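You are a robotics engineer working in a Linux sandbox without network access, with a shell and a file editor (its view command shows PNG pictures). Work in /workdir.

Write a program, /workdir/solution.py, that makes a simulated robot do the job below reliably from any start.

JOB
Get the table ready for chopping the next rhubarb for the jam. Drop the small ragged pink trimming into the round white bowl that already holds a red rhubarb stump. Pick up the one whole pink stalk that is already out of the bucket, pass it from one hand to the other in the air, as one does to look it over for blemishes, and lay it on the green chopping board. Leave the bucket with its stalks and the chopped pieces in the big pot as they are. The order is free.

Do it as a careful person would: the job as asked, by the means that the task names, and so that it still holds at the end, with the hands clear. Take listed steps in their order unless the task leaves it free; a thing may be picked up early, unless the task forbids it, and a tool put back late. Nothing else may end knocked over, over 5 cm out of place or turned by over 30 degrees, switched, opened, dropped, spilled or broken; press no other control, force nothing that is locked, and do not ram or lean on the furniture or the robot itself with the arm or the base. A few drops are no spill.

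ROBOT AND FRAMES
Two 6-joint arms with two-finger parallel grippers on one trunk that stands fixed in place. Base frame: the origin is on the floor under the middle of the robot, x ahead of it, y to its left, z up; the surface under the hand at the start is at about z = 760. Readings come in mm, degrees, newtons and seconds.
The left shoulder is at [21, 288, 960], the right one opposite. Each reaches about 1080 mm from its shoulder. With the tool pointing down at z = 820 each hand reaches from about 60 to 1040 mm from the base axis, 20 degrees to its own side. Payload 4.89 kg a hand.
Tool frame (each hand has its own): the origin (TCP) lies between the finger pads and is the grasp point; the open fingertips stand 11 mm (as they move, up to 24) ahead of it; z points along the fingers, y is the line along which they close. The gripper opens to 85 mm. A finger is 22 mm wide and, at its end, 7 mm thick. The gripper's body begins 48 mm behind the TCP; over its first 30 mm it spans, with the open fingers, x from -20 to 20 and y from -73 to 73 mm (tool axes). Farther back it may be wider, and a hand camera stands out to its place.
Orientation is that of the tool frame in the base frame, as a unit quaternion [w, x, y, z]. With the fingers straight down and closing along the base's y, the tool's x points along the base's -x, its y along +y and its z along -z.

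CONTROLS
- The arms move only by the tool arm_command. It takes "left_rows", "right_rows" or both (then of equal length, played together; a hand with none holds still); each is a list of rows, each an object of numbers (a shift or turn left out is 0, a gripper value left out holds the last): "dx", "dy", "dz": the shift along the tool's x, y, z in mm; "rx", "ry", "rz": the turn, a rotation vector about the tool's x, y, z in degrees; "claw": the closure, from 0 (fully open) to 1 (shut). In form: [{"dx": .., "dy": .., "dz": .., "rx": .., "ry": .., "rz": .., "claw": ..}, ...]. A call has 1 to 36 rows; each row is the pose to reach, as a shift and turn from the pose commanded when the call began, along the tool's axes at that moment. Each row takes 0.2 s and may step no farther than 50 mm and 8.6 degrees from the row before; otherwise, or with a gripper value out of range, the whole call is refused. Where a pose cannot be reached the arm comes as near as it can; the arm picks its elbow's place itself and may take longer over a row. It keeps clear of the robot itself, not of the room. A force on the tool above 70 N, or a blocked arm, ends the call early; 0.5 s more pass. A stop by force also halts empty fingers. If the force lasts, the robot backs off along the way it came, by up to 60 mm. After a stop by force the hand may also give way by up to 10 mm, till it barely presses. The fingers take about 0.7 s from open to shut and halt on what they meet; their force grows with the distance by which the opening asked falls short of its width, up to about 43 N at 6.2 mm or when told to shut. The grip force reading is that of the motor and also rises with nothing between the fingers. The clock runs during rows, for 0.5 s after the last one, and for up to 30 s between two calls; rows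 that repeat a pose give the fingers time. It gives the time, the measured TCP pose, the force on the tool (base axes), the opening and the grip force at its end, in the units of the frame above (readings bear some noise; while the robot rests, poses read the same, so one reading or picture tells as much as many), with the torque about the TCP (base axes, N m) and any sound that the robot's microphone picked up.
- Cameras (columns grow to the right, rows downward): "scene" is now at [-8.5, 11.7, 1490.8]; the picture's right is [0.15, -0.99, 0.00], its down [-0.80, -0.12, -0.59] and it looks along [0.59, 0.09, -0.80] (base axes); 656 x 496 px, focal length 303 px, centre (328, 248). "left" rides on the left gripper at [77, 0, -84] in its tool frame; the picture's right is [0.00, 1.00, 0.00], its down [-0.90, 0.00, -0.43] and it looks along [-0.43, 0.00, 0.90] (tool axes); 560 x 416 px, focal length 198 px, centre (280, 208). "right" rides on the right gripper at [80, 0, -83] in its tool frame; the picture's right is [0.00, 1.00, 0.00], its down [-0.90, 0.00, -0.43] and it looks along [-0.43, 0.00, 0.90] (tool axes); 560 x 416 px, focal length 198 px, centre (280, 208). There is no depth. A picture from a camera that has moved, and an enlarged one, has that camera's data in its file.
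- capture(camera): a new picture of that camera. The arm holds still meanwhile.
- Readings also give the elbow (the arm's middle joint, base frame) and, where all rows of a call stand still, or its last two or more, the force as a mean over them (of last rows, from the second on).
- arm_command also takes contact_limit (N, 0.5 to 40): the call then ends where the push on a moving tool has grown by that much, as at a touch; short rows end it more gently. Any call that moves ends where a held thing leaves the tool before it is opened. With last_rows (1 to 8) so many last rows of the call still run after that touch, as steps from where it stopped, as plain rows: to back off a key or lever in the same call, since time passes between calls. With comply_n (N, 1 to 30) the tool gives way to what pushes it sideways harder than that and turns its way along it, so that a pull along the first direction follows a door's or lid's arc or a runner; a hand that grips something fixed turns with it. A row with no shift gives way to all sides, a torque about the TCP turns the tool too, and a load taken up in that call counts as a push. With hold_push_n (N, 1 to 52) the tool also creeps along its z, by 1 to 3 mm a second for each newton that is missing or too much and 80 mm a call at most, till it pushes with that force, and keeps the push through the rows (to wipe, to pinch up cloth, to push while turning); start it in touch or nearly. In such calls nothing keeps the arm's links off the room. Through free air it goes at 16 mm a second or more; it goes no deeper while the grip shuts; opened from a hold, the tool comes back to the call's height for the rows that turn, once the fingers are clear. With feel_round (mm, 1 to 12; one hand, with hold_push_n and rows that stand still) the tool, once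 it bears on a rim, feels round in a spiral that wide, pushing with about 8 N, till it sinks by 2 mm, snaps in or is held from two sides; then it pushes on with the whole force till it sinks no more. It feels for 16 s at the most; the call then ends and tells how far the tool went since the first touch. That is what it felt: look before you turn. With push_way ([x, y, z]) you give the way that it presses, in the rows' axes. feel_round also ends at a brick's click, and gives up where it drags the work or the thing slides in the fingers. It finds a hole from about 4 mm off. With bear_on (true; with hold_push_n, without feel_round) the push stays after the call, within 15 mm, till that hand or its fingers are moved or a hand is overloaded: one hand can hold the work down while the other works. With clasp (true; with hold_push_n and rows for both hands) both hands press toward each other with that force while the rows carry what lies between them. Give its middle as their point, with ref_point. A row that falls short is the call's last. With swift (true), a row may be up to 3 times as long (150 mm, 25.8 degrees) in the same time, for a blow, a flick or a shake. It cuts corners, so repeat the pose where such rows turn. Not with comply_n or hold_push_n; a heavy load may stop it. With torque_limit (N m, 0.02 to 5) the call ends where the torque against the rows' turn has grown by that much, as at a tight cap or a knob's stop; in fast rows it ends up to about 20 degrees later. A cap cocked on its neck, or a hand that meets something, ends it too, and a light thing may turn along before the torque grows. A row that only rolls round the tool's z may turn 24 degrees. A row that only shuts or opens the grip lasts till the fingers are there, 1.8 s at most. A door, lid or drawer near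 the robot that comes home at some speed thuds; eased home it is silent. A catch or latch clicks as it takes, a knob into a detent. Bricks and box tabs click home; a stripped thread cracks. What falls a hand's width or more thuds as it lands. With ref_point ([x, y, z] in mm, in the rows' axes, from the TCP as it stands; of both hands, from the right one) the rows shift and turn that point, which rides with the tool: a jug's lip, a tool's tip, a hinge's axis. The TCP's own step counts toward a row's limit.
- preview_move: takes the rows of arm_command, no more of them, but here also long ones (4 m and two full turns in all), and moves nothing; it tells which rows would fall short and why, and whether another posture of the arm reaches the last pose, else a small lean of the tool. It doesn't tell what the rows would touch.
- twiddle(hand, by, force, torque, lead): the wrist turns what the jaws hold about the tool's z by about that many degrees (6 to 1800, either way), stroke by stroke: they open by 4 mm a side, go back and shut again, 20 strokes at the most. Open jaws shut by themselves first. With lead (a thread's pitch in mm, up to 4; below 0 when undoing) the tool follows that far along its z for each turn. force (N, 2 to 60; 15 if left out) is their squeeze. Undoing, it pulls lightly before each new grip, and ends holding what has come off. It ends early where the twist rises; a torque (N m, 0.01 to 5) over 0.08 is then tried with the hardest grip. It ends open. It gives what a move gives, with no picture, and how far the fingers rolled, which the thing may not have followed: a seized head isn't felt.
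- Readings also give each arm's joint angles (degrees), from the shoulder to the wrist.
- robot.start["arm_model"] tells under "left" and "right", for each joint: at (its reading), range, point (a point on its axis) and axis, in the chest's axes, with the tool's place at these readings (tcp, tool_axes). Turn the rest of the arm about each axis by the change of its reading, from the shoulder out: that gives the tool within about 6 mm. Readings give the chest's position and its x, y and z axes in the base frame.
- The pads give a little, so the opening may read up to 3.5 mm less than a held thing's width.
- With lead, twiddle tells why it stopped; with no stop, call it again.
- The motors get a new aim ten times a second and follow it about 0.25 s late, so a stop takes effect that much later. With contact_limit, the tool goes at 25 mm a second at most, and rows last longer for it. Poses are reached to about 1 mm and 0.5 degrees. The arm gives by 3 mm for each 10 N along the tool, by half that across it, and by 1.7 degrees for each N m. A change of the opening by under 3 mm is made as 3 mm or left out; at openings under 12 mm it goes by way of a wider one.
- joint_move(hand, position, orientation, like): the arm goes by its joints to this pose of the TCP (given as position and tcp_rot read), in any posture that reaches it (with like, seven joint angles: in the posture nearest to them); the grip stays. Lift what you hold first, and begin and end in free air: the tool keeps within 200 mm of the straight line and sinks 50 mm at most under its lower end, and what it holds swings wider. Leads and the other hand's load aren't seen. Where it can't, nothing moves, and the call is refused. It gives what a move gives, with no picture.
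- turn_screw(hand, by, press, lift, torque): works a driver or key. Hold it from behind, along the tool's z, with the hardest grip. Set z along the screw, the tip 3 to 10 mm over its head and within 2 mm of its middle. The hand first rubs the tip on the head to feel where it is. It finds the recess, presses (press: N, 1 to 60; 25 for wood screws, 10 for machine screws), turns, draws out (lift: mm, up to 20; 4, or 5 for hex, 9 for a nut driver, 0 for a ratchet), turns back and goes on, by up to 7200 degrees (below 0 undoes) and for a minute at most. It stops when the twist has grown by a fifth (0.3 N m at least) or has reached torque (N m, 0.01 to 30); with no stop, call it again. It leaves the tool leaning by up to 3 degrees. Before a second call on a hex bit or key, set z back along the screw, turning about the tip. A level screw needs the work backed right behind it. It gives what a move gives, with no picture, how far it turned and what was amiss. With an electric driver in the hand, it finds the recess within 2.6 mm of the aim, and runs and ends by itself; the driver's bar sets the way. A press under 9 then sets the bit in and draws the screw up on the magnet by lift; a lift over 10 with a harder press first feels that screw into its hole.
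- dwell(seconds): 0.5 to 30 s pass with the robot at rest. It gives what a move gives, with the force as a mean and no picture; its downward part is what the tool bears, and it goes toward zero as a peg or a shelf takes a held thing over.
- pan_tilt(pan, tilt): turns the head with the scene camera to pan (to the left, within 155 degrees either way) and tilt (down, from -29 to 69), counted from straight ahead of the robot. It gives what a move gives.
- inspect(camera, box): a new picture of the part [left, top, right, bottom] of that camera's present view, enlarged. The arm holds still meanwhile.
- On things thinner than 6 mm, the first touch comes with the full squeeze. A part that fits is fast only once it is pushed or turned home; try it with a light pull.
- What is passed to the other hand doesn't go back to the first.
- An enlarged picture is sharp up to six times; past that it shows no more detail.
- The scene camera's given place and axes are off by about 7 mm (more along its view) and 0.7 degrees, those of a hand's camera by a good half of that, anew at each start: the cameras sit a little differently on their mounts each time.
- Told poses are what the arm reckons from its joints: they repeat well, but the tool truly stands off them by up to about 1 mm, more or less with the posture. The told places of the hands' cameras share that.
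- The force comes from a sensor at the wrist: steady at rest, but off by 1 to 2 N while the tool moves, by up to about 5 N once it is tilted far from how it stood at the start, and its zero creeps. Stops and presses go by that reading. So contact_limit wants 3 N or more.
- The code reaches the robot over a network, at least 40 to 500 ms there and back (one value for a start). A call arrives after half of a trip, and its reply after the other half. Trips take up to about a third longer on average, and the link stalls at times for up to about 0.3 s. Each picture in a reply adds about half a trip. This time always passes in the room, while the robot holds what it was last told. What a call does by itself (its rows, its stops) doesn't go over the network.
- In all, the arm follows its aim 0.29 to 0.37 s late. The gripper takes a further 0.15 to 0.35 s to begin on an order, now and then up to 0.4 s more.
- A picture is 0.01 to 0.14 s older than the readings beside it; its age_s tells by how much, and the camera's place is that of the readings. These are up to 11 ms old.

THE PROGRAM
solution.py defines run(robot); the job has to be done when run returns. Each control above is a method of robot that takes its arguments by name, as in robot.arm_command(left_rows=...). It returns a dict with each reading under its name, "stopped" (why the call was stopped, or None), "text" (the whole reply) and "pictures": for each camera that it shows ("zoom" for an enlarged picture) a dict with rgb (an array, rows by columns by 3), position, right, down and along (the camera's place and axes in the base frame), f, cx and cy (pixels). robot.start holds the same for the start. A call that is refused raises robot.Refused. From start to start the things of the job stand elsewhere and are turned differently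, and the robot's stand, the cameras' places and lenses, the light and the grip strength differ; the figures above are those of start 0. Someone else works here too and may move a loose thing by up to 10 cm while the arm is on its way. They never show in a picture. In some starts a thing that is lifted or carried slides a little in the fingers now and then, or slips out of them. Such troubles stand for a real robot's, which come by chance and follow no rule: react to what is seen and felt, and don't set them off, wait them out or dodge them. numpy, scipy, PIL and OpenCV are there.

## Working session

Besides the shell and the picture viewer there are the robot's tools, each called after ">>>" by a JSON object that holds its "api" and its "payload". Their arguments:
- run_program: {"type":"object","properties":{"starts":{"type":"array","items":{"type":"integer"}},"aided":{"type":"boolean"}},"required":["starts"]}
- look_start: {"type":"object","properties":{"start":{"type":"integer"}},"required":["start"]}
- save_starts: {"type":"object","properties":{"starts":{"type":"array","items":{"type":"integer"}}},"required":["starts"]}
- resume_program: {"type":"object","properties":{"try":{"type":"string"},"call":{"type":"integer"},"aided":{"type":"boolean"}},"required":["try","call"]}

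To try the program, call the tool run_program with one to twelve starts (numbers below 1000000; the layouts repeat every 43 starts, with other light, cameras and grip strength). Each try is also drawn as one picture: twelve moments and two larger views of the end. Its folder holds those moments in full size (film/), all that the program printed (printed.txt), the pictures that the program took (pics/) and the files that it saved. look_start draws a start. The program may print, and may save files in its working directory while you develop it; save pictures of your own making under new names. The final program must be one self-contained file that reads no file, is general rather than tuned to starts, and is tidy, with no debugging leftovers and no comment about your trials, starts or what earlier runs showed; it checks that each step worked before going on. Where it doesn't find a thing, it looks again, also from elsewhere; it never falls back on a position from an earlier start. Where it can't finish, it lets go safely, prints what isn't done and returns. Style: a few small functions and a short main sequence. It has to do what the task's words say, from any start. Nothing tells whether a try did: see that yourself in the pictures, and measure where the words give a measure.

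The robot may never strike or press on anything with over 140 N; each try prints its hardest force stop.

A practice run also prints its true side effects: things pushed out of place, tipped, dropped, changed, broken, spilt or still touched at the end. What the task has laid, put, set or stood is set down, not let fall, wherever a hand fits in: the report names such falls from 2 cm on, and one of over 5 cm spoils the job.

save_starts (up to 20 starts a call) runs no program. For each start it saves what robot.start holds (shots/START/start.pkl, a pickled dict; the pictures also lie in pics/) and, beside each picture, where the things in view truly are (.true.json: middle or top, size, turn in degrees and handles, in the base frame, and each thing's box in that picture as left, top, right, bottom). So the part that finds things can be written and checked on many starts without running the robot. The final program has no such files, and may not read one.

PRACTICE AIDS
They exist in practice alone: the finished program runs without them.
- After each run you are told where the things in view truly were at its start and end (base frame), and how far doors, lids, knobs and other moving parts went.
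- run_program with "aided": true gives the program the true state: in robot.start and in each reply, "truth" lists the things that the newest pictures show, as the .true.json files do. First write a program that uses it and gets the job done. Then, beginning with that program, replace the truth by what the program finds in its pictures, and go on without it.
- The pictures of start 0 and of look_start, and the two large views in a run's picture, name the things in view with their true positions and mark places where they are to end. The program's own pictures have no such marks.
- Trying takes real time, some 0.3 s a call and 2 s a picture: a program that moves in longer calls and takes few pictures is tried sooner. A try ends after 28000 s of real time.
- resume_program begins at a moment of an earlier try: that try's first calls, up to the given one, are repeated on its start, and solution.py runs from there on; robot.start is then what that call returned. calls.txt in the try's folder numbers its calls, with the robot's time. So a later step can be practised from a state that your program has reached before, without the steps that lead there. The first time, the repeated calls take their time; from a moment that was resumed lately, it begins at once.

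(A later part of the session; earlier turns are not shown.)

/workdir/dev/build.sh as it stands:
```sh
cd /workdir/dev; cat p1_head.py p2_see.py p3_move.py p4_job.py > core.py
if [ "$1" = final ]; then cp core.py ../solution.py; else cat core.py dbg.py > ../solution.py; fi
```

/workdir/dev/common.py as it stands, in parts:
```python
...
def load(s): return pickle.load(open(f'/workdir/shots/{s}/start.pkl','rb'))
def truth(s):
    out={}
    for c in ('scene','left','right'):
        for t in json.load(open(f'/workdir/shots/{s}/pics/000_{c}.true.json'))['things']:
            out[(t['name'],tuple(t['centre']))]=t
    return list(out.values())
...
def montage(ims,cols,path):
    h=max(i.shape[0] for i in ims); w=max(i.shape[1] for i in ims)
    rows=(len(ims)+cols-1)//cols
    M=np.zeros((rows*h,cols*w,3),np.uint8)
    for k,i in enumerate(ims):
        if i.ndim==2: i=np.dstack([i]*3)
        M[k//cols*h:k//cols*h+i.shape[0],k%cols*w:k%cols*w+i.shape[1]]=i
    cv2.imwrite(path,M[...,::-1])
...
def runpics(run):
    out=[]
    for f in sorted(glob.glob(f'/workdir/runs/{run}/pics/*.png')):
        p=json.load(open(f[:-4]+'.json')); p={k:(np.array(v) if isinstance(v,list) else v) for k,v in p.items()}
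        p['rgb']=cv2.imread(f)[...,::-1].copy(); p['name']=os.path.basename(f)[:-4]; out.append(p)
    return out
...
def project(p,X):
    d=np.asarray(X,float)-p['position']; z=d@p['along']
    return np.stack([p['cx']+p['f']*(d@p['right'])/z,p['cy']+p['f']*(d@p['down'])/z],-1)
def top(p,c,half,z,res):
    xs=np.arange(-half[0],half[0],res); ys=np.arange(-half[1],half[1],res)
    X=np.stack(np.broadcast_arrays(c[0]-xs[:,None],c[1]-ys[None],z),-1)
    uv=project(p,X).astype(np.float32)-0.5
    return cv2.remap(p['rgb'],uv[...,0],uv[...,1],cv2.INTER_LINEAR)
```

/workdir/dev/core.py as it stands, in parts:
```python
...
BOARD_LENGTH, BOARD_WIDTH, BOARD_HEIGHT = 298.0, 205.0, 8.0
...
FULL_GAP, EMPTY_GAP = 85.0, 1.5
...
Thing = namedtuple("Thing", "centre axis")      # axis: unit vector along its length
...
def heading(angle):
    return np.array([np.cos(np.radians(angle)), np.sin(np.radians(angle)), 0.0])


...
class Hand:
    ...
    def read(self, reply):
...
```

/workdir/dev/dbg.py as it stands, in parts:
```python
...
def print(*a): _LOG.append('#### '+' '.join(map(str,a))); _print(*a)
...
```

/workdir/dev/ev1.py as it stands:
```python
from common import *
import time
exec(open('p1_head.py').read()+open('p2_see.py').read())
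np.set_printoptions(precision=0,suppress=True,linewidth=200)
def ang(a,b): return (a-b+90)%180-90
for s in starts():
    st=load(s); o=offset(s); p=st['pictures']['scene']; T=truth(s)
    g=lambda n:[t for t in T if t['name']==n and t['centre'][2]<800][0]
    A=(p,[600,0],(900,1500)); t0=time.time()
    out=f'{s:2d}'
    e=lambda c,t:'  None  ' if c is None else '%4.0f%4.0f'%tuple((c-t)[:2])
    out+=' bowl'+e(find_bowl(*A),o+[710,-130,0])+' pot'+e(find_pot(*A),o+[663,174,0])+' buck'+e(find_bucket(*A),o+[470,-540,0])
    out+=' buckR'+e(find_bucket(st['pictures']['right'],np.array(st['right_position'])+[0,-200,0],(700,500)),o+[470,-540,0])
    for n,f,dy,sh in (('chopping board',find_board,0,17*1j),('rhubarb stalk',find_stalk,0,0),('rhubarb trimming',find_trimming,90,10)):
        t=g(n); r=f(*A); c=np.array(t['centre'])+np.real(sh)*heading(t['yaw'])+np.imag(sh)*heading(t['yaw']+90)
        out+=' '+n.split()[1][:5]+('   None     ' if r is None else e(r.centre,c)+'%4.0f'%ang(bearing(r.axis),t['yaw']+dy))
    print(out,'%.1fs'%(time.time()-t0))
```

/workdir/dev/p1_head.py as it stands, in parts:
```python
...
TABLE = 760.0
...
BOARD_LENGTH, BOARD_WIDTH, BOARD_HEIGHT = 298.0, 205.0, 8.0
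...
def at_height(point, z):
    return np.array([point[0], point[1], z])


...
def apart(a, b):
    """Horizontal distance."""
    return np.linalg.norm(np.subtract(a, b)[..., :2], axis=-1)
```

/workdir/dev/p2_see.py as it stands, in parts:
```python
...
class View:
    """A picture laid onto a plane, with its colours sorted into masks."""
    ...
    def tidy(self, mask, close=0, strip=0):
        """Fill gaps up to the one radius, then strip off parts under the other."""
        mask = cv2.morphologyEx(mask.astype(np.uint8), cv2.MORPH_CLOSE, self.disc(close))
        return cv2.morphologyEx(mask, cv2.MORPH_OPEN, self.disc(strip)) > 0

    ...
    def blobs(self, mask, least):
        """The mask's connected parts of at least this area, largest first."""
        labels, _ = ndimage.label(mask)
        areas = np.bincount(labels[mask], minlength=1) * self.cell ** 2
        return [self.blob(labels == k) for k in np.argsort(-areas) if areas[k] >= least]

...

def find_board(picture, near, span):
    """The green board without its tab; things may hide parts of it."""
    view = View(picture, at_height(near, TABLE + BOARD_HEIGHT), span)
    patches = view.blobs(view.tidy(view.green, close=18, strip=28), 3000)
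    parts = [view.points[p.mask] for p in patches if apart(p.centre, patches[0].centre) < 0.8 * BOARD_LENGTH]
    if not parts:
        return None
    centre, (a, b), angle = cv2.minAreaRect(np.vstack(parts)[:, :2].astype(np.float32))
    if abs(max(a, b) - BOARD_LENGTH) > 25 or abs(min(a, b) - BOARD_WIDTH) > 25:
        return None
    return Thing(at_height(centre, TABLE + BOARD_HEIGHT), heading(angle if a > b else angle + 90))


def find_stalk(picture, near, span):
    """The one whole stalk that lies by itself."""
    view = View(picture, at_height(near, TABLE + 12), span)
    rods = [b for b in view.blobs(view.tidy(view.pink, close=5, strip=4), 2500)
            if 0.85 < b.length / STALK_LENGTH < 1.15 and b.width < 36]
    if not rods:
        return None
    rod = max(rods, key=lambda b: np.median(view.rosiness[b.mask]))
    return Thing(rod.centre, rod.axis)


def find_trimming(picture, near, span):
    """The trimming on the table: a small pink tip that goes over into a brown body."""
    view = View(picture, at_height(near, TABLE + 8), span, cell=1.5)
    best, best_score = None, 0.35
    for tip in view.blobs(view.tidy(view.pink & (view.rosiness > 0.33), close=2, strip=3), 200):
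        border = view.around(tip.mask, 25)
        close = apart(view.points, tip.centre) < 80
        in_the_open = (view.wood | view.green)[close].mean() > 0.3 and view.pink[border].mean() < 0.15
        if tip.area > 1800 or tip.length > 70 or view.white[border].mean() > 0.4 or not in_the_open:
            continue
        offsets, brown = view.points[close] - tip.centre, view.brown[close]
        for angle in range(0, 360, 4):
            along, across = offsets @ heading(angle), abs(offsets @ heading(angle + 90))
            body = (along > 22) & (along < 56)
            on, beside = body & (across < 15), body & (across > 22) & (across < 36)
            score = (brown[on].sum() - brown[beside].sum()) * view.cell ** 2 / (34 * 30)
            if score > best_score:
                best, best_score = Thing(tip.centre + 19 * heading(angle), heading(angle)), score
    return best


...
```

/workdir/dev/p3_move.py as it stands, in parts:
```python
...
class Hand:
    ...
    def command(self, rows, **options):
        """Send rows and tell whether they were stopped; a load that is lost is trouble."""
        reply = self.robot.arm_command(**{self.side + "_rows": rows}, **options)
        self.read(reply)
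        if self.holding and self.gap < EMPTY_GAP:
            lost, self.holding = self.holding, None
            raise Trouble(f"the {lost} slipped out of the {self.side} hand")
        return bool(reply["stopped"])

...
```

View /workdir/v/a.png

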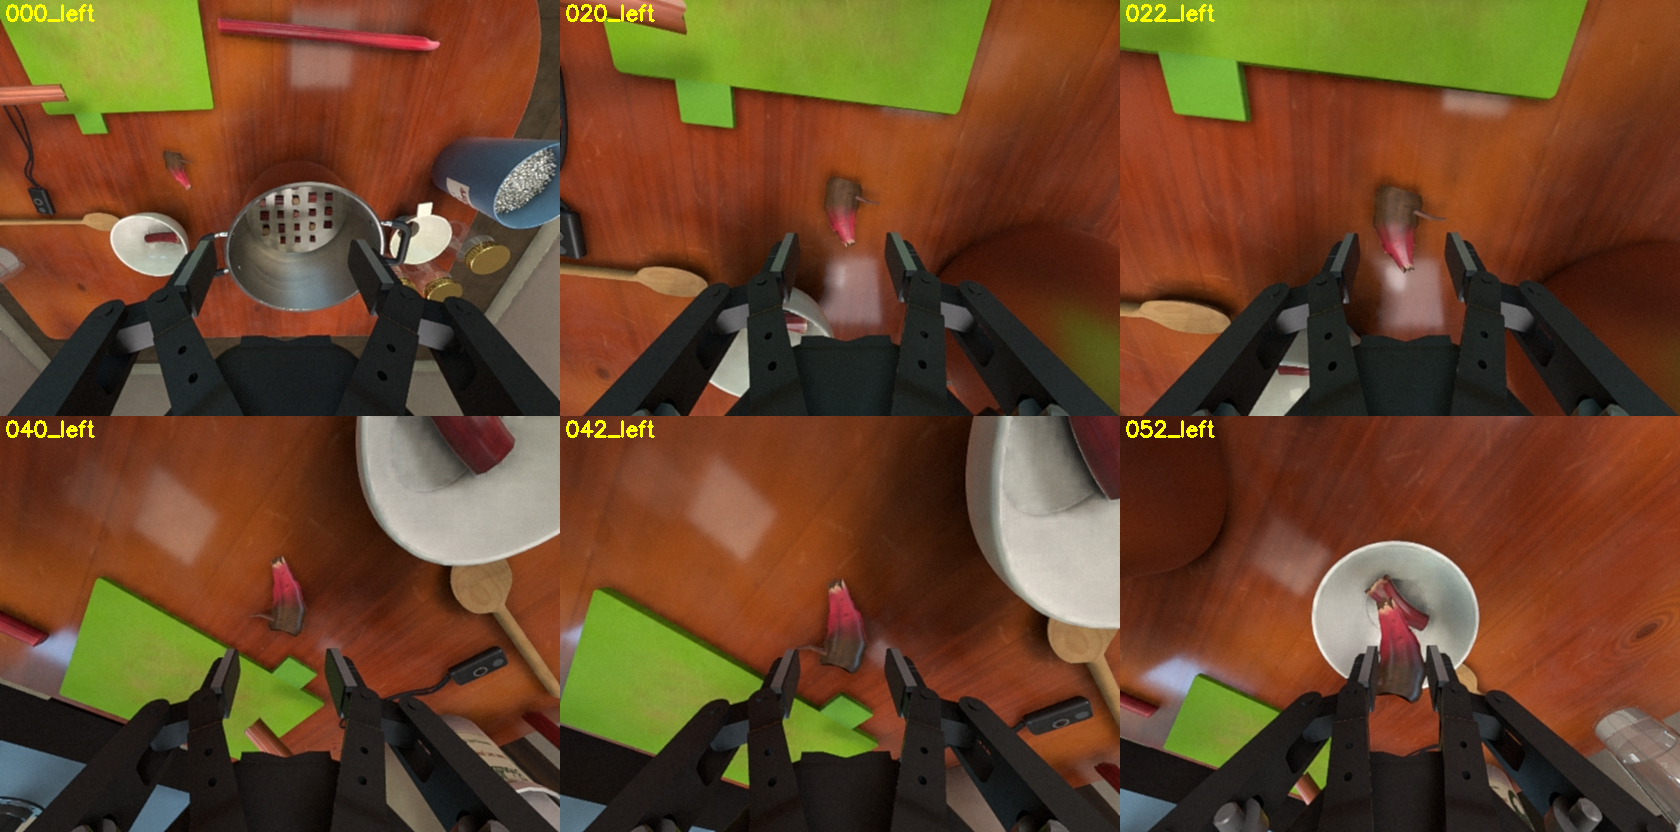

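```bash
cd /workdir/dev; cat > t.py <<'E'
from common import *
ps={p['name']:p for p in runpics('007_start0')}
print([t for t in truth(0) if 'trimm' in t['name']])
def own(p,c,yaw,z=766):
    a=np.radians(yaw+90); ax=np.array([np.cos(a),np.sin(a),0]); ay=np.array([-ax[1],ax[0],0])
    xs=np.arange(-60,60,0.2)
    X=np.array([c[0],c[1],z])-xs[:,None,None]*ax-xs[None,:,None]*ay
    uv=project(p,X).astype(np.float32)-0.5
    im=cv2.remap(p['rgb'],uv[...,0],uv[...,1],cv2.INTER_CUBIC)
    for k in range(0,600,50):
        cv2.line(im,(k,0),(k,600),(255,255,255) if k==300 else (90,90,90),1); cv2.line(im,(0,k),(600,k),(255,255,255) if k==300 else (90,90,90),1)
    return im
montage([own(ps['022_left'],(566,-58),-83),own(ps['042_left'],(542,-124),-51)],2,'/workdir/v/a.png')
E
python t.py
```

```text
[{'name': 'rhubarb trimming', 'centre': [566.0, -58.0, 765.0], 'size': [59.0, 87.0, 11.0], 'yaw': -83.0, 'tilt': 3, 'foot_top_z': [758.0, 772.0], 'box': [347, 122, 375, 160]}]
```

View /workdir/v/a.png

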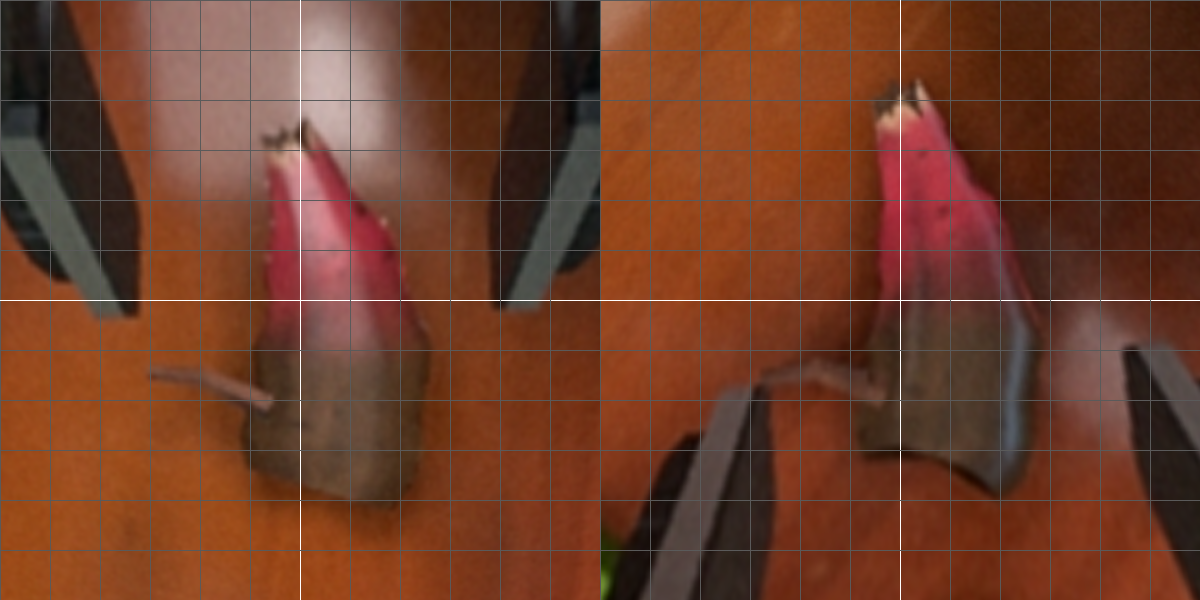

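```bash
cd /workdir/dev; cat > t.py <<'E'
from common import *
exec(open('p1_head.py').read()+open('p2_see.py').read())
ims=[]
for s in (4,25,0):
    p=load(s)['pictures']['scene']
    view = View(p, at_height([450,-50], TABLE + BOARD_HEIGHT), (600,800))
    m=view.tidy(view.green, close=18, strip=28)
    patches = view.blobs(m, 3000)
    parts = [view.points[q.mask] for q in patches if apart(q.centre, patches[0].centre) < 0.8 * BOARD_LENGTH]
    print(s,len(patches),cv2.minAreaRect(np.vstack(parts)[:, :2].astype(np.float32)), [t for t in truth(s) if 'board' in t['name']])
    ims+= [top(p,[450,-50],(300,400),768,2), (view.green*100+m*155).astype(np.uint8)[::-1,::-1]]
montage(ims,2,'/workdir/v/a.png')
E
python t.py
```

```text
4 1 ((384.09173583984375, 5.988487243652344), (297.505126953125, 234.61669921875), 4.159642219543457) [{'name': 'chopping board', 'centre': [395.0, 6.0, 764.0], 'size': [298.0, 238.0, 8.0], 'yaw': 5.0, 'tilt': 0, 'foot_top_z': [760.0, 768.0], 'box': [376, 0, 530, 130]}]
25 1 ((342.9745178222656, -112.4281234741211), (230.07044982910156, 297.0597839355469), 88.97696685791016) [{'name': 'chopping board', 'centre': [345.0, -121.0, 764.0], 'size': [298.0, 238.0, 8.0], 'yaw': -2.0, 'tilt': 0, 'foot_top_z': [760.0, 768.0], 'box': [292, 0, 444, 156]}]
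0 1 ((355.8511657714844, -128.79454040527344), (218.6422882080078, 299.0753479003906), 0.6986943483352661) [{'name': 'chopping board', 'centre': [374.0, -129.0, 764.0], 'size': [298.0, 238.0, 8.0], 'yaw': 91.0, 'tilt': 0, 'foot_top_z': [760.0, 768.0], 'box': [257, 0, 429, 105]}]
```

View /workdir/v/a.png

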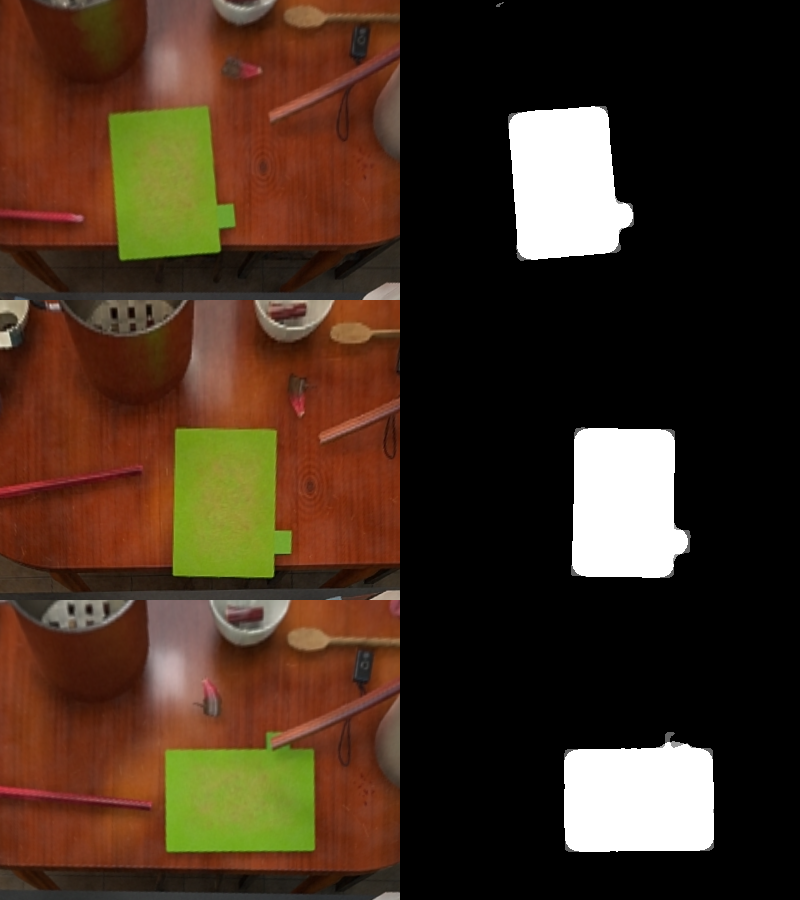

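```bash
cd /workdir/dev; python - <<'E'
s=open('p2_see.py').read()
a=s.index('def find_board'); b=s.index('def find_stalk')
s=s[:a]+'''def find_board(picture, near, span):
    """The green board without its tab; things may hide parts of it."""
    view = View(picture, at_height(near, TABLE + BOARD_HEIGHT), span)
    patches = view.blobs(view.tidy(view.green, close=14, strip=14), 2000)
    if not patches:
        return None
    points = np.vstack([view.points[p.mask] for p in patches if apart(p.centre, patches[0].centre) < 0.8 * BOARD_LENGTH])
    angle = cv2.minAreaRect(points[:, :2].astype(np.float32))[2]
    centre, sides = np.zeros(3), []
    for axis in (heading(angle), heading(angle + 90)):
        counts, edges = np.histogram(points @ axis, bins=int(np.ptp(points @ axis) / 4))
        full = np.flatnonzero(counts * view.cell ** 2 / 4 > 75)
        low, high = (edges[full[0]], edges[full[-1] + 1]) if len(full) else (0, 0)
        centre += axis * (low + high) / 2
        sides.append(high - low)
    if abs(max(sides) - BOARD_LENGTH) > 25 or abs(min(sides) - BOARD_WIDTH) > 25:
        return None
    return Thing(at_height(centre, TABLE + BOARD_HEIGHT), heading(angle + 90 * np.argmax(sides)))


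'''+s[b:]
s=s.replace("tip.centre + 19 * heading(angle)","tip.centre + 12 * heading(angle)")
open('p2_see.py','w').write(s)
s=open('p3_move.py').read()
s=s.replace("if self.holding and self.gap < EMPTY_GAP:","if self.holding == 'stalk' and self.gap < EMPTY_GAP:")
open('p3_move.py','w').write(s)
E
python ev1.py | awk '{print}' | sed 's/bowl.*board/board/' ; bash build.sh
```

```text
 0 board  -6   0  -0 stalk  -1   2  -1 trimm  -5  -1   5 0.5s
 1 board   7  -6   0 stalk   9   4  -1 trimm   3  -9   0 0.3s
 2 board  -5  -7   0 stalk  -5  -9  -1 trimm  -5  -6   6 0.4s
 3 board   7  -7   1 stalk   4  -6   1 trimm   6  -4   6 0.4s
 4 board -11  -1  -1 stalk -10  -6  -0 trimm -12  -2   0 0.4s
 6 board  -9   5  -0 stalk  -4  -6  -1 trimm -23   4   8 0.3s
 7 board   6 -19   0 stalk   6 -19   0 trimm   5 -17   5 0.5s
 8 board -11   2   0 stalk -10   2  -1 trimm -20  -0   0 0.3s
 9 board  -7  16   1 stalk -10   8   0 trimm -15  21   7 0.4s
10 board  11   3   1 stalk  12   1   0 trimm   3   1   0 0.5s
11 board   4  -9   0 stalk   3  -5   0 trimm  -1 -13   0 0.3s
12 board   2  -2  -0 stalk   2  -3  -0 trimm  -3  -7   5 0.4s
13 board  -9   4  -0 stalk  -8  -0  -1 trimm -12   7   5 0.4s
14 board -11   8   0 stalk -11   2  -0 trimm -14   6   4 0.5s
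15 board  -1 -20   0 stalk  -1 -17  -0 trimm  -6 -24   0 0.3s
16 board  -4   8   1 stalk  -9   8   1 trimm -12   8   4 0.4s
17 board  12   1   1 stalk   5   7   0 trimm  14   1   3 0.5s
18 board -13  -9  -0 stalk -12 -14  -1 trimm -16 -10   3 0.4s
19 board  -1   7   0 stalk   3  11  -1 trimm   1   7   0 0.6s
20 board   5  -4   1 stalk   6  -2   0 trimm   1  -7   0 0.4s
21 board  -3   0   0 stalk  -5   6   0 trimm  -6   5   4 0.5s
22 board  -2  -8   1 stalk  -6  -7   0 trimm  -8 -10   0 0.3s
23 board -12   2   0 stalk -13   1  -0 trimm -11  -2  -1 0.4s
24 board  -5  -8   1 stalk  -9 -12  -0 trimm -13 -12   6 0.4s
25 board  -2   6   1 stalk  -8   2   1 trimm  -7   7   0 0.3s
26 board   5  -3   1 stalk   3  -2   0 trimm   7  -4  -1 0.4s
27 board   7  -5   1 stalk   2   4   0 trimm  13  -4   4 0.4s
28 board  -6  -7   1 stalk -10 -12   1 trimm -16  -9   0 0.4s
29 board   2  -5   0 stalk   3  -3  -0 trimm  -3  -9  -3 0.5s
30 board   9   4   1 stalk   3  11   0 trimm  12   7   6 0.4s
31 board  -6 -11   0 stalk  -9 -16  -0 trimm  -7 -15   2 0.3s
48 board  -4 -20   0 stalk  -3 -11  -1 trimm  -6 -20   6 0.4s
```

>>> {"api": "run_program", "payload": {"starts": [4,8,23,25,26,13], "aided": true}}

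```text
start 4: the program ran to its end; ended at 309 s after 154 calls; force stops 0; side effects: none; picture: runs/008_start4/film.png
truly, at the start (base frame, mm): rhubarb trimming middle [634.0, -136.0, 765.0], turned 170.0 degrees; scrap bowl middle [760.0, -130.0, 794.0], turned 90.0 degrees; rhubarb stalk middle [331.0, 357.0, 769.0], turned -93.0 degrees; chopping board middle [395.0, 6.0, 764.0], turned 5.0 degrees; rhubarb stalk middle [531.0, -423.0, 1023.0], turned 97.0 degrees; rhubarb stalk middle [546.0, -402.0, 959.0], turned 40.0 degrees; rhubarb stalk middle [577.0, -448.0, 959.0], turned -9.0 degrees; rhubarb stalk middle [452.0, -387.0, 962.0], turned 91.0 degrees; rhubarb stalk middle [590.0, -470.0, 988.0], turned 88.0 degrees; rhubarb stalk middle [511.0, -389.0, 902.0], turned 95.0 degrees; rhubarb stalk middle [589.0, -429.0, 907.0], turned 7.0 degrees; rhubarb stalk middle [488.0, -476.0, 996.0], turned 163.0 degrees; rhubarb stalk middle [568.0, -457.0, 897.0], turned 1.0 degrees; rhubarb stalk middle [615.0, -484.0, 933.0], turned -31.0 degrees; rhubarb stalk middle [521.0, -473.0, 934.0], turned 119.0 degrees; rhubarb stalk middle [547.0, -465.0, 913.0], turned -7.0 degrees
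truly, at the end (base frame, mm): rhubarb trimming middle [680.0, -98.0, 765.0], turned -174.0 degrees; scrap bowl middle [782.0, -144.0, 794.0], turned 87.0 degrees; rhubarb stalk middle [395.0, 35.0, 777.0], turned -143.0 degrees; chopping board middle [395.0, 6.0, 764.0], turned 5.0 degrees; rhubarb stalk middle [452.0, -387.0, 962.0], turned 91.0 degrees; rhubarb stalk middle [437.0, -470.0, 1001.0], turned 152.0 degrees; sugar tub middle [610.0, 500.0, 833.0], turned 50.0 degrees; rhubarb stalk middle [531.0, -423.0, 1023.0], turned 97.0 degrees; rhubarb stalk middle [427.0, -461.0, 967.0], turned 109.0 degrees
truly, parts that move: shutter button slides from 0 (shut) to 2 (open) mm: -0 at the start, -0 to -0 on the way, -0 at the end; bucket handle turns from 0 (shut) to 251 (open) degrees: -0 at the start, -0 to -0 on the way, -0 at the end
trying again: something is in the way of the fingers at the trimming
trying again: the left hand did not get hold of the trimming
trying again: something is in the way of the fingers at the trimming
trying again: the left hand did not get hold of the trimming
trying again: the left hand did not get hold of the trimming
trying again: the left hand did not get hold of the trimming
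not done: the trimming into the bowl
done: the stalk onto the board

start 8: the program ran to its end; ended at 389 s after 151 calls; force stops 0; side effects: none; picture: runs/008_start8/film.png
truly, at the start (base frame, mm): rhubarb trimming middle [661.0, -263.0, 765.0], turned 90.0 degrees; scrap bowl middle [810.0, -230.0, 794.0], turned 90.0 degrees; rhubarb stalk middle [425.0, 235.0, 769.0], turned 114.0 degrees; chopping board middle [474.0, -229.0, 764.0], turned 91.0 degrees; rhubarb stalk middle [502.0, -487.0, 962.0], turned 91.0 degrees; rhubarb stalk middle [581.0, -523.0, 1023.0], turned 97.0 degrees; rhubarb stalk middle [477.0, -561.0, 967.0], turned 109.0 degrees; rhubarb stalk middle [487.0, -570.0, 1001.0], turned 152.0 degrees; rhubarb stalk middle [596.0, -502.0, 959.0], turned 40.0 degrees; rhubarb stalk middle [561.0, -489.0, 902.0], turned 95.0 degrees; rhubarb stalk middle [527.0, -536.0, 901.0], turned 58.0 degrees; rhubarb stalk middle [538.0, -576.0, 996.0], turned 163.0 degrees; stock pot middle [763.0, 74.0, 840.0], turned 94.0 degrees; rhubarb stalk middle [500.0, -602.0, 969.0], turned -155.0 degrees; rhubarb stalk middle [521.0, -596.0, 961.0], turned 115.0 degrees; rhubarb stalk middle [473.0, -615.0, 975.0], turned 180.0 degrees
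truly, at the end (base frame, mm): rhubarb trimming middle [764.0, -173.0, 765.0], turned 155.0 degrees; scrap bowl middle [810.0, -230.0, 794.0], turned 90.0 degrees; rhubarb stalk middle [457.0, -232.0, 777.0], turned 59.0 degrees; chopping board middle [474.0, -229.0, 764.0], turned 91.0 degrees
truly, parts that move: shutter button slides from 0 (shut) to 2 (open) mm: -0 at the start, -0 to -0 on the way, -0 at the end; bucket handle turns from 0 (shut) to 251 (open) degrees: -0 at the start, -0 to -0 on the way, -0 at the end
trying again: the hand does not get into the bowl
trying again: the trimming is no longer where it was seen
trying again: the trimming is no longer where it was seen
trying again: the trimming is no longer where it was seen
trying again: the trimming is no longer where it was seen
trying again: the trimming is no longer where it was seen
not done: the trimming into the bowl
done: the stalk onto the board

start 23: the program ran to its end; ended at 119 s after 70 calls; force stops 0; side effects: none; picture: runs/008_start23/film.png
truly, at the start (base frame, mm): rhubarb trimming middle [635.0, -189.0, 765.0], turned 179.0 degrees; scrap bowl middle [760.0, -130.0, 794.0], turned 90.0 degrees; rhubarb stalk middle [356.0, 307.0, 769.0], turned -117.0 degrees; chopping board middle [424.0, -129.0, 764.0], turned 91.0 degrees; rhubarb stalk middle [452.0, -387.0, 962.0], turned 91.0 degrees; rhubarb stalk middle [531.0, -423.0, 1023.0], turned 97.0 degrees; rhubarb stalk middle [437.0, -470.0, 1001.0], turned 152.0 degrees; rhubarb stalk middle [546.0, -402.0, 959.0], turned 40.0 degrees; rhubarb stalk middle [427.0, -461.0, 967.0], turned 109.0 degrees; rhubarb stalk middle [488.0, -476.0, 996.0], turned 163.0 degrees; rhubarb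 stalk middle [511.0, -389.0, 902.0], turned 95.0 degrees; stock pot middle [713.0, 174.0, 840.0], turned 94.0 degrees; rhubarb stalk middle [477.0, -436.0, 901.0], turned 58.0 degrees; rhubarb stalk middle [577.0, -448.0, 959.0], turned -9.0 degrees; rhubarb stalk middle [471.0, -496.0, 961.0], turned 115.0 degrees; rhubarb stalk middle [429.0, -516.0, 991.0], turned 134.0 degrees
truly, at the end (base frame, mm): rhubarb trimming middle [771.0, -124.0, 794.0], turned -177.0 degrees; scrap bowl middle [760.0, -130.0, 794.0], turned 90.0 degrees; rhubarb stalk middle [406.0, -123.0, 777.0], turned -122.0 degrees; chopping board middle [424.0, -129.0, 764.0], turned 91.0 degrees; rhubarb stalk middle [452.0, -387.0, 962.0], turned 91.0 degrees; rhubarb stalk middle [437.0, -470.0, 1001.0], turned 152.0 degrees; sugar tub middle [610.0, 500.0, 833.0], turned 50.0 degrees; rhubarb stalk middle [531.0, -423.0, 1023.0], turned 97.0 degrees; rhubarb stalk middle [427.0, -461.0, 967.0], turned 109.0 degrees
truly, parts that move: shutter button slides from 0 (shut) to 2 (open) mm: -0 at the start, -0 to -0 on the way, -0 at the end; bucket handle turns from 0 (shut) to 251 (open) degrees: -0 at the start, -0 to -0 on the way, -0 at the end
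done: the trimming into the bowl
done: the stalk onto the board

start 25: the program ran to its end; ended at 131 s after 72 calls; force stops 0; side effects: none; picture: runs/008_start25/film.png
truly, at the start (base frame, mm): rhubarb trimming middle [561.0, -263.0, 765.0], turned 90.0 degrees; scrap bowl middle [710.0, -230.0, 794.0], turned 90.0 degrees; rhubarb stalk middle [390.0, 225.0, 769.0], turned 99.0 degrees; chopping board middle [345.0, -121.0, 764.0], turned -2.0 degrees; stock pot middle [663.0, 74.0, 840.0], turned 94.0 degrees; rhubarb stalk middle [481.0, -523.0, 1023.0], turned 97.0 degrees; rhubarb stalk middle [402.0, -487.0, 962.0], turned 91.0 degrees; rhubarb piece middle [593.0, 68.0, 775.0], turned 90.0 degrees; rhubarb stalk middle [496.0, -502.0, 959.0], turned 40.0 degrees; rhubarb piece middle [628.0, 71.0, 775.0], turned 90.0 degrees; rhubarb piece middle [626.0, 106.0, 772.0], turned 90.0 degrees; rhubarb piece middle [631.0, 36.0, 773.0], turned 90.0 degrees; rhubarb piece middle [623.0, 141.0, 772.0], turned 90.0 degrees; rhubarb piece middle [661.0, 108.0, 772.0], turned 90.0 degrees; rhubarb piece middle [633.0, 1.0, 773.0], turned 90.0 degrees; rhubarb piece middle [663.0, 73.0, 771.0], turned 90.0 degrees
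truly, at the end (base frame, mm): rhubarb trimming middle [716.0, -240.0, 796.0], turned 89.0 degrees; scrap bowl middle [710.0, -230.0, 794.0], turned 90.0 degrees; rhubarb stalk middle [360.0, -97.0, 777.0], turned 33.0 degrees; chopping board middle [346.0, -122.0, 764.0], turned -2.0 degrees; sugar tub middle [560.0, 400.0, 833.0], turned 50.0 degrees; rhubarb stalk middle [402.0, -487.0, 962.0], turned 91.0 degrees
truly, parts that move: shutter button slides from 0 (shut) to 2 (open) mm: -0 at the start, -0 to -0 on the way, -0 at the end; bucket handle turns from 0 (shut) to 251 (open) degrees: -0 at the start, -0 to -0 on the way, -0 at the end
done: the trimming into the bowl
done: the stalk onto the board

start 26: the program ran to its end; ended at 176 s after 94 calls; force stops 0; side effects: scrap bowl was pushed out of place; picture: runs/008_start26/film.png
truly, at the start (base frame, mm): rhubarb trimming middle [581.0, -183.0, 765.0], turned -169.0 degrees; scrap bowl middle [710.0, -180.0, 794.0], turned 90.0 degrees; rhubarb stalk middle [334.0, 218.0, 769.0], turned -148.0 degrees; chopping board middle [374.0, -179.0, 764.0], turned 91.0 degrees; rhubarb stalk middle [481.0, -473.0, 1023.0], turned 97.0 degrees; stock pot middle [663.0, 124.0, 840.0], turned 94.0 degrees; rhubarb stalk middle [496.0, -452.0, 959.0], turned 40.0 degrees; rhubarb piece middle [593.0, 118.0, 775.0], turned 90.0 degrees; rhubarb stalk middle [402.0, -437.0, 962.0], turned 91.0 degrees; rhubarb piece middle [628.0, 121.0, 775.0], turned 90.0 degrees; rhubarb stalk middle [527.0, -498.0, 959.0], turned -9.0 degrees; rhubarb piece middle [595.0, 84.0, 772.0], turned 90.0 degrees; rhubarb piece middle [631.0, 86.0, 773.0], turned 90.0 degrees; rhubarb piece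 middle [591.0, 153.0, 771.0], turned 90.0 degrees; rhubarb stalk middle [540.0, -520.0, 988.0], turned 88.0 degrees; rhubarb piece middle [626.0, 156.0, 772.0], turned 90.0 degrees
truly, at the end (base frame, mm): rhubarb trimming middle [785.0, -209.0, 792.0], turned 112.0 degrees; scrap bowl middle [775.0, -194.0, 794.0], turned 76.0 degrees; rhubarb stalk middle [346.0, -89.0, 777.0], turned -123.0 degrees; chopping board middle [353.0, -97.0, 764.0], turned 90.0 degrees; sugar tub middle [560.0, 450.0, 833.0], turned 50.0 degrees; rhubarb stalk middle [402.0, -437.0, 962.0], turned 91.0 degrees; rhubarb stalk middle [481.0, -473.0, 1023.0], turned 97.0 degrees; rhubarb stalk middle [387.0, -520.0, 1001.0], turned 152.0 degrees
truly, parts that move: shutter button slides from 0 (shut) to 2 (open) mm: -0 at the start, -0 to -0 on the way, -0 at the end
trying again: the left hand could not finish a move
done: the trimming into the bowl
done: the stalk onto the board

start 13: the program ran to its end; ended at 137 s after 70 calls; force stops 0; side effects: none; picture: runs/008_start13/film.png
truly, at the start (base frame, mm): rhubarb trimming middle [611.0, -86.0, 765.0], turned -19.0 degrees; scrap bowl middle [760.0, -130.0, 794.0], turned 90.0 degrees; rhubarb stalk middle [453.0, 343.0, 769.0], turned -85.0 degrees; chopping board middle [424.0, -129.0, 764.0], turned 91.0 degrees; rhubarb stalk middle [531.0, -423.0, 1023.0], turned 97.0 degrees; rhubarb stalk middle [452.0, -387.0, 962.0], turned 91.0 degrees; rhubarb stalk middle [546.0, -402.0, 959.0], turned 40.0 degrees; rhubarb stalk middle [511.0, -389.0, 902.0], turned 95.0 degrees; rhubarb stalk middle [577.0, -448.0, 959.0], turned -9.0 degrees; rhubarb stalk middle [589.0, -429.0, 907.0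], turned 7.0 degrees; rhubarb stalk middle [590.0, -470.0, 988.0], turned 88.0 degrees; rhubarb stalk middle [488.0, -476.0, 996.0], turned 163.0 degrees; rhubarb stalk middle [437.0, -470.0, 1001.0], turned 152.0 degrees; rhubarb stalk middle [477.0, -436.0, 901.0], turned 58.0 degrees; stock pot middle [713.0, 174.0, 840.0], turned 94.0 degrees; rhubarb stalk middle [427.0, -461.0, 967.0], turned 109.0 degrees
truly, at the end (base frame, mm): rhubarb trimming middle [741.0, -126.0, 789.0], turned -21.0 degrees; scrap bowl middle [760.0, -130.0, 794.0], turned 90.0 degrees; rhubarb stalk middle [405.0, -128.0, 777.0], turned -122.0 degrees; chopping board middle [424.0, -129.0, 764.0], turned 91.0 degrees; rhubarb stalk middle [452.0, -387.0, 962.0], turned 91.0 degrees; rhubarb stalk middle [437.0, -470.0, 1001.0], turned 152.0 degrees; sugar tub middle [610.0, 500.0, 833.0], turned 50.0 degrees; rhubarb stalk middle [531.0, -423.0, 1023.0], turned 97.0 degrees
truly, parts that move: shutter button slides from 0 (shut) to 2 (open) mm: -0 at the start, -0 to -0 on the way, -0 at the end
done: the trimming into the bowl
done: the stalk onto the board
```

```bash
cd /workdir; sed -i 's/ feel stopped in row \([0-9]*\) (.*hand): the force on the tool changed.*/ TOUCH/' runs/008*/log.txt; sed -n '8,/not done/p' runs/008_start4/log.txt | cut -c1-200 | grep -v 'find_pot\|capture scene$' | head -130
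```

```text
7 t13.1 right [600 -65 1320] q[21 31 0 21 52 90 21] gap 85.1 F[-0 0 -0] 
8 t17.1 right [250 -250 1320] q[10 -28 0 83 54 90 -20] gap 85.1 F[0 0 0] 
      find_bucket -> [489 -495 980]
      find_trimming -> [610 -134 768] ax 80 pitch 0.0
      find_bowl -> [739 -126 828]
      find_trimming -> [610 -134 768] ax 80 pitch 0.0
      plan_trimming_grip -> [609 -135 780] [-124 -3 -4]
14 t24.1 left [505 -28 990] q[35 21 0 88 108 95 -89] gap 58.3 F[0 0 0] 
15 t26.7 left [610 -135 866] q[37 47 0 65 112 95 -87] gap 58.3 F[0 0 -0] 
16 capture left
      find_trimming -> [622 -141 768] ax 84 pitch 0.0
      plan_trimming_grip -> [622 -142 780] [-120 -2 -4]
17 t28.6 left [622 -142 815] q[37 52 0 63 114 95 -83] gap 58.3 F[0 0 0] 
18 capture left
      find_trimming -> [622 -138 768] ax 88 pitch 0.0
      plan_trimming_grip -> [619 -131 782] [-68 -11 28]
19 t33.7 left [619 -132 803] q[29 46 0 91 162 72 -35] gap 58.3 F[-1 -0 1] 
20 t35.6 left [622 -134 800] q[29 46 0 91 163 72 -35] gap 58.3 F[-1 0 1] feel the left forearm leant on something, up to 85 N | hardest press of base, trunk or arm so far: 85 N | stops so far: 1 | sto
#### trying again: something is in the way of the fingers at the trimming
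21 t37.5 left [622 -134 900] q[29 37 0 89 152 72 -35] gap 58.3 F[-0 0 0] hardest press of base, trunk or arm so far: 85 N | stops so far: 1
22 t39.7 left [566 -78 1000] q[27 20 0 99 144 71 -37] gap 58.3 F[-0 -0 0] hardest press of base, trunk or arm so far: 85 N | stops so far: 1
23 t45.1 left [401 480 1202] q[-32 -22 0 99 77 90 -77] gap 85.1 F[0 0 -0] hardest press of base, trunk or arm so far: 85 N | stops so far: 1
      find_trimming -> [622 -141 768] ax 80 pitch 0.0
      find_bowl -> [751 -132 828]
      find_trimming -> [622 -141 768] ax 80 pitch 0.0
      plan_trimming_grip -> [621 -142 780] [-124 -3 -4]
28 t51.9 left [515 -36 991] q[35 22 0 85 108 95 -89] gap 58.3 F[0 0 -0] hardest press of base, trunk or arm so far: 85 N | stops so far: 1
29 t54.4 left [622 -142 866] q[37 49 0 61 110 95 -87] gap 58.3 F[0 1 0] hardest press of base, trunk or arm so far: 85 N | stops so far: 1
30 capture left
      find_trimming -> [622 -141 768] ax 84 pitch 0.0
      plan_trimming_grip -> [622 -142 780] [-120 -2 -4]
31 t56.3 left [622 -142 816] q[37 52 0 64 115 95 -83] gap 58.3 F[0 -0 -0] hardest press of base, trunk or arm so far: 85 N | stops so far: 1
32 capture left
      find_trimming -> [622 -139 768] ax 88 pitch 0.0
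      plan_trimming_grip -> [619 -132 782] [-68 -11 28]
33 t61.2 left [619 -133 802] q[29 46 0 91 161 72 -35] gap 58.3 F[-1 0 0] hardest press of base, trunk or arm so far: 85 N | stops so far: 1
34 t63.4 left [619 -133 787] q[29 47 0 91 163 72 -35] gap 58.3 F[-2 -1 3] feel the left forearm leant on something, up to 31 N | hardest press of base, trunk or arm so far: 85 N | stops so far: 1 | st
35 t64.8 left [619 -132 791] q[29 47 0 91 162 72 -35] gap 58.3 F[-1 0 0] hardest press of base, trunk or arm so far: 85 N | stops so far: 1
36 t67.0 left [619 -132 791] q[29 47 0 91 163 72 -35] gap 0.0 F[-1 0 1] hardest press of base, trunk or arm so far: 85 N | stops so far: 1
37 t68.7 left [619 -132 791] q[29 47 0 91 163 72 -35] gap 45.5 F[-1 0 0] hardest press of base, trunk or arm so far: 85 N | stops so far: 1
#### trying again: the left hand did not get hold of the trimming
38 t70.7 left [619 -132 900] q[29 37 0 89 151 72 -35] gap 45.5 F[-1 0 -0] hardest press of base, trunk or arm so far: 85 N | stops so far: 1
39 t72.9 left [563 -77 1000] q[27 20 0 98 142 71 -37] gap 45.5 F[-1 0 -0] hardest press of base, trunk or arm so far: 85 N | stops so far: 1
40 t78.3 left [400 481 1199] q[-33 -23 0 100 77 90 -78] gap 85.1 F[0 -0 -0] hardest press of base, trunk or arm so far: 85 N | stops so far: 1
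41 capture scene <trimming [645 -129 765] y179 t3>
      find_trimming -> [632 -135 768] ax 88 pitch 0.0
      find_bowl -> [751 -132 828]
      find_trimming -> [632 -134 768] ax 88 pitch 0.0
      plan_trimming_grip -> [629 -127 782] [112 -13 32]
45 t85.2 left [461 229 1095] q[-2 -16 0 114 104 74 33] gap 58.3 F[-1 1 0] hardest press of base, trunk or arm so far: 85 N | stops so far: 1
46 t90.4 left [521 -22 989] q[22 12 0 114 152 66 140] gap 58.3 F[-1 0 0] hardest press of base, trunk or arm so far: 85 N | stops so far: 1
47 t93.0 left [630 -126 867] q[27 40 0 92 161 68 145] gap 58.3 F[-1 0 1] hardest press of base, trunk or arm so far: 85 N | stops so far: 1
48 capture left
      find_trimming -> [634 -131 768] ax 96 pitch 0.0
      plan_trimming_grip -> [629 -123 782] [120 -20 35]
49 t95.1 left [629 -123 817] q[28 46 0 97 178 69 154] gap 58.3 F[-1 -0 1] hardest press of base, trunk or arm so far: 85 N | stops so far: 1
50 capture left
      find_trimming -> [636 -131 768] ax 88 pitch 0.0
      plan_trimming_grip -> [633 -124 782] [112 -11 28]
51 t97.4 left [633 -125 802] q[28 46 0 90 160 71 144] gap 58.3 F[-1 0 1] hardest press of base, trunk or arm so far: 85 N | stops so far: 1
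52 t99.1 left [637 -127 803] q[28 47 0 90 161 71 144] gap 58.3 F[-1 0 0] feel the left forearm leant on something, up to 80 N | hardest press of base, trunk or arm so far: 85 N | stops so far: 2 | sto
#### trying again: something is in the way of the fingers at the trimming
53 t101.1 left [637 -127 900] q[28 38 0 88 151 71 144] gap 58.3 F[-1 0 -0] the left forearm leant on something, up to 7 N | hardest press of base, trunk or arm so far: 85 N | stops so far: 2
54 t103.3 left [579 -71 1000] q[26 21 0 98 143 70 142] gap 58.3 F[-1 0 0] hardest press of base, trunk or arm so far: 85 N | stops so far: 2
55 t108.3 left [490 204 1100] q[3 -10 0 108 105 76 38] gap 85.1 F[-1 0 0] hardest press of base, trunk or arm so far: 85 N | stops so far: 2
56 t113.3 left [400 480 1200] q[-33 -23 0 100 77 90 -78] gap 85.1 F[-0 0 -0] hardest press of base, trunk or arm so far: 85 N | stops so far: 2
      find_trimming -> [634 -131 768] ax 88 pitch 0.0
      find_bowl -> [753 -130 828]
      find_trimming -> [634 -131 768] ax 88 pitch 0.0
      plan_trimming_grip -> [631 -124 782] [112 -13 32]
61 t120.2 left [461 230 1096] q[-2 -16 0 114 104 74 32] gap 58.3 F[-0 1 1] hardest press of base, trunk or arm so far: 85 N | stops so far: 2
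62 t125.3 left [522 -20 990] q[22 12 0 114 152 66 140] gap 58.3 F[-1 0 1] hardest press of base, trunk or arm so far: 85 N | stops so far: 2
63 t128.0 left [630 -124 867] q[27 40 0 93 161 68 144] gap 58.3 F[-1 1 1] hardest press of base, trunk or arm so far: 85 N | stops so far: 2
64 capture left
      find_trimming -> [634 -130 768] ax 96 pitch 0.0
      plan_trimming_grip -> [629 -123 782] [120 -20 35]
65 t130.2 left [629 -123 817] q[28 46 0 97 178 70 154] gap 58.3 F[-1 0 1] hardest press of base, trunk or arm so far: 85 N | stops so far: 2
66 capture left
      find_trimming -> [635 -131 768] ax 88 pitch 0.0
      plan_trimming_grip -> [632 -123 782] [112 -13 32]
67 t132.5 left [633 -124 802] q[27 47 0 93 168 68 145] gap 58.3 F[-2 0 1] the left forearm leant on something, up to 14 N | hardest press of base, trunk or arm so far: 85 N | stops so far: 2
68 t134.6 left [633 -123 787] q[27 48 0 93 169 68 144] gap 58.3 F[-2 0 2] feel the left forearm leant on something, up to 13 N | hardest press of base, trunk or arm so far: 85 N | stops so far: 2 | st
69 t136.0 left [633 -124 791] q[27 48 0 93 169 68 145] gap 58.3 F[-1 0 0] hardest press of base, trunk or arm so far: 85 N | stops so far: 2
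70 t137.8 left [633 -124 791] q[27 48 0 93 169 68 145] gap 0.0 F[-1 0 0] hardest press of base, trunk or arm so far: 85 N | stops so far: 2
71 t139.4 left [633 -124 791] q[27 48 0 93 169 68 145] gap 45.1 F[-1 0 1] hardest press of base, trunk or arm so far: 85 N | stops so far: 2
#### trying again: the left hand did not get hold of the trimming
72 t141.3 left [632 -123 899] q[27 37 0 92 157 68 145] gap 45.1 F[-2 0 0] hardest press of base, trunk or arm so far: 85 N | stops so far: 2
73 t143.6 left [574 -68 1000] q[25 20 0 102 149 67 142] gap 45.1 F[-1 0 1] hardest press of base, trunk or arm so far: 85 N | stops so far: 2
74 t148.7 left [487 205 1102] q[2 -11 0 110 106 74 36] gap 85.1 F[-0 0 0] hardest press of base, trunk or arm so far: 85 N | stops so far: 2
75 t153.9 left [400 480 1200] q[-33 -23 0 100 77 90 -78] gap 85.1 F[-0 -0 -0] hardest press of base, trunk or arm so far: 85 N | stops so far: 2
76 capture scene <trimming [657 -115 765] y-169 t3>
      find_trimming -> [646 -118 768] ax 100 pitch 0.0
      find_bowl -> [753 -128 828]
      find_trimming -> [646 -118 768] ax 100 pitch 0.0
      plan_trimming_grip -> [642 -112 782] [-56 -17 25]
80 t160.5 left [529 -10 988] q[24 12 0 112 150 75 -28] gap 58.1 F[-1 1 0] hardest press of base, trunk or arm so far: 85 N | stops so far: 2
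81 t163.1 left [642 -112 867] q[28 40 0 91 158 77 -24] gap 58.1 F[-2 0 1] hardest press of base, trunk or arm so far: 85 N | stops so far: 2
82 capture left
      find_trimming -> [651 -122 768] ax 104 pitch 0.0
      plan_trimming_grip -> [647 -117 782] [-52 -15 20]
83 t165.0 left [648 -117 817] q[30 45 0 87 156 81 -20] gap 58.1 F[-1 0 1] hardest press of base, trunk or arm so far: 85 N | stops so far: 2
84 capture left
      find_trimming -> [650 -119 768] ax 104 pitch 0.0
      plan_trimming_grip -> [646 -114 782] [-52 -15 20]
85 t166.7 left [645 -114 803] q[30 46 0 88 158 81 -20] gap 58.1 F[-1 -0 1] hardest press of base, trunk or arm so far: 85 N | stops so far: 2
86 t168.8 left [646 -114 785] q[30 48 0 88 160 81 -20] gap 58.3 F[-1 1 1] feel hardest press of base, trunk or arm so far: 85 N | stops so far: 2 | stopped in row 7 (left hand): the force on the tool 
87 t170.2 left [646 -114 790] q[30 47 0 88 159 81 -20] gap 58.1 F[-1 0 -0] hardest press of base, trunk or arm so far: 85 N | stops so far: 2
88 t172.0 left [646 -114 790] q[30 47 0 88 159 81 -20] gap 0.0 F[-1 0 0] hardest press of base, trunk or arm so far: 85 N | stops so far: 2
89 t173.8 left [646 -114 790] q[30 47 0 88 159 81 -20] gap 44.9 F[-1 1 -0] hardest press of base, trunk or arm so far: 85 N | stops so far: 2
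#### trying again: the left hand did not get hold of the trimming
90 t175.8 left [646 -114 900] q[30 38 0 86 148 81 -20] gap 44.9 F[-1 0 -0] hardest press of base, trunk or arm so far: 85 N | stops so far: 2
91 t178.0 left [588 -60 1000] q[28 22 0 95 140 80 -22] gap 44.9 F[-1 0 -0] hardest press of base, trunk or arm so far: 85 N | stops so far: 2
92 t183.3 left [398 480 1198] q[-33 -23 0 100 77 90 -78] gap 85.1 F[-0 0 -1] hardest press of base, trunk or arm so far: 85 N | stops so far: 2
93 capture scene <trimming [673 -107 765] y-177 t3>
      find_trimming -> [665 -113 768] ax 100 pitch 0.0
      find_bowl -> [759 -132 828]
      find_trimming -> [666 -113 768] ax 100 pitch 0.0
      plan_trimming_grip -> [662 -108 782] [-56 -14 21]
97 t190.2 left [547 -9 990] q[25 14 0 106 142 77 -29] gap 58.1 F[-1 1 1] hardest press of base, trunk or arm so far: 85 N | stops so far: 2
98 t192.8 left [663 -109 868] q[28 41 0 85 148 78 -26] gap 58.1 F[-1 0 1] hardest press of base, trunk or arm so far: 85 N | stops so far: 2
99 capture left
      find_trimming -> [666 -112 768] ax 96 pitch 0.0
      plan_trimming_grip -> [663 -107 782] [120 -13 22]
100 t194.5 left [663 -109 889] q[28 40 0 84 146 78 -26] gap 58.1 F[-1 -0 0] hardest press of base, trunk or arm so far: 85 N | stops so far: 2
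101 t199.3 left [663 -108 890] q[28 40 0 84 146 78 62] gap 58.1 F[-1 -0 1] hardest press of base, trunk or arm so far: 85 N | stops so far: 2
102 t204.1 left [663 -108 891] q[28 40 0 83 144 77 150] gap 58.1 F[-1 1 0] hardest press of base, trunk or arm so far: 85 N | stops so far: 2
103 t205.9 left [662 -107 817] q[28 46 0 86 153 77 150] gap 58.7 F[-3 1 3] hardest press of base, trunk or arm so far: 85 N | stops so far: 2
104 capture left <bowl [761 -135 807] y86 t31>
      find_trimming -> [658 -110 768] ax 116 pitch 0.0
      plan_trimming_grip -> [656 -108 782] [-40 -11 10]
```

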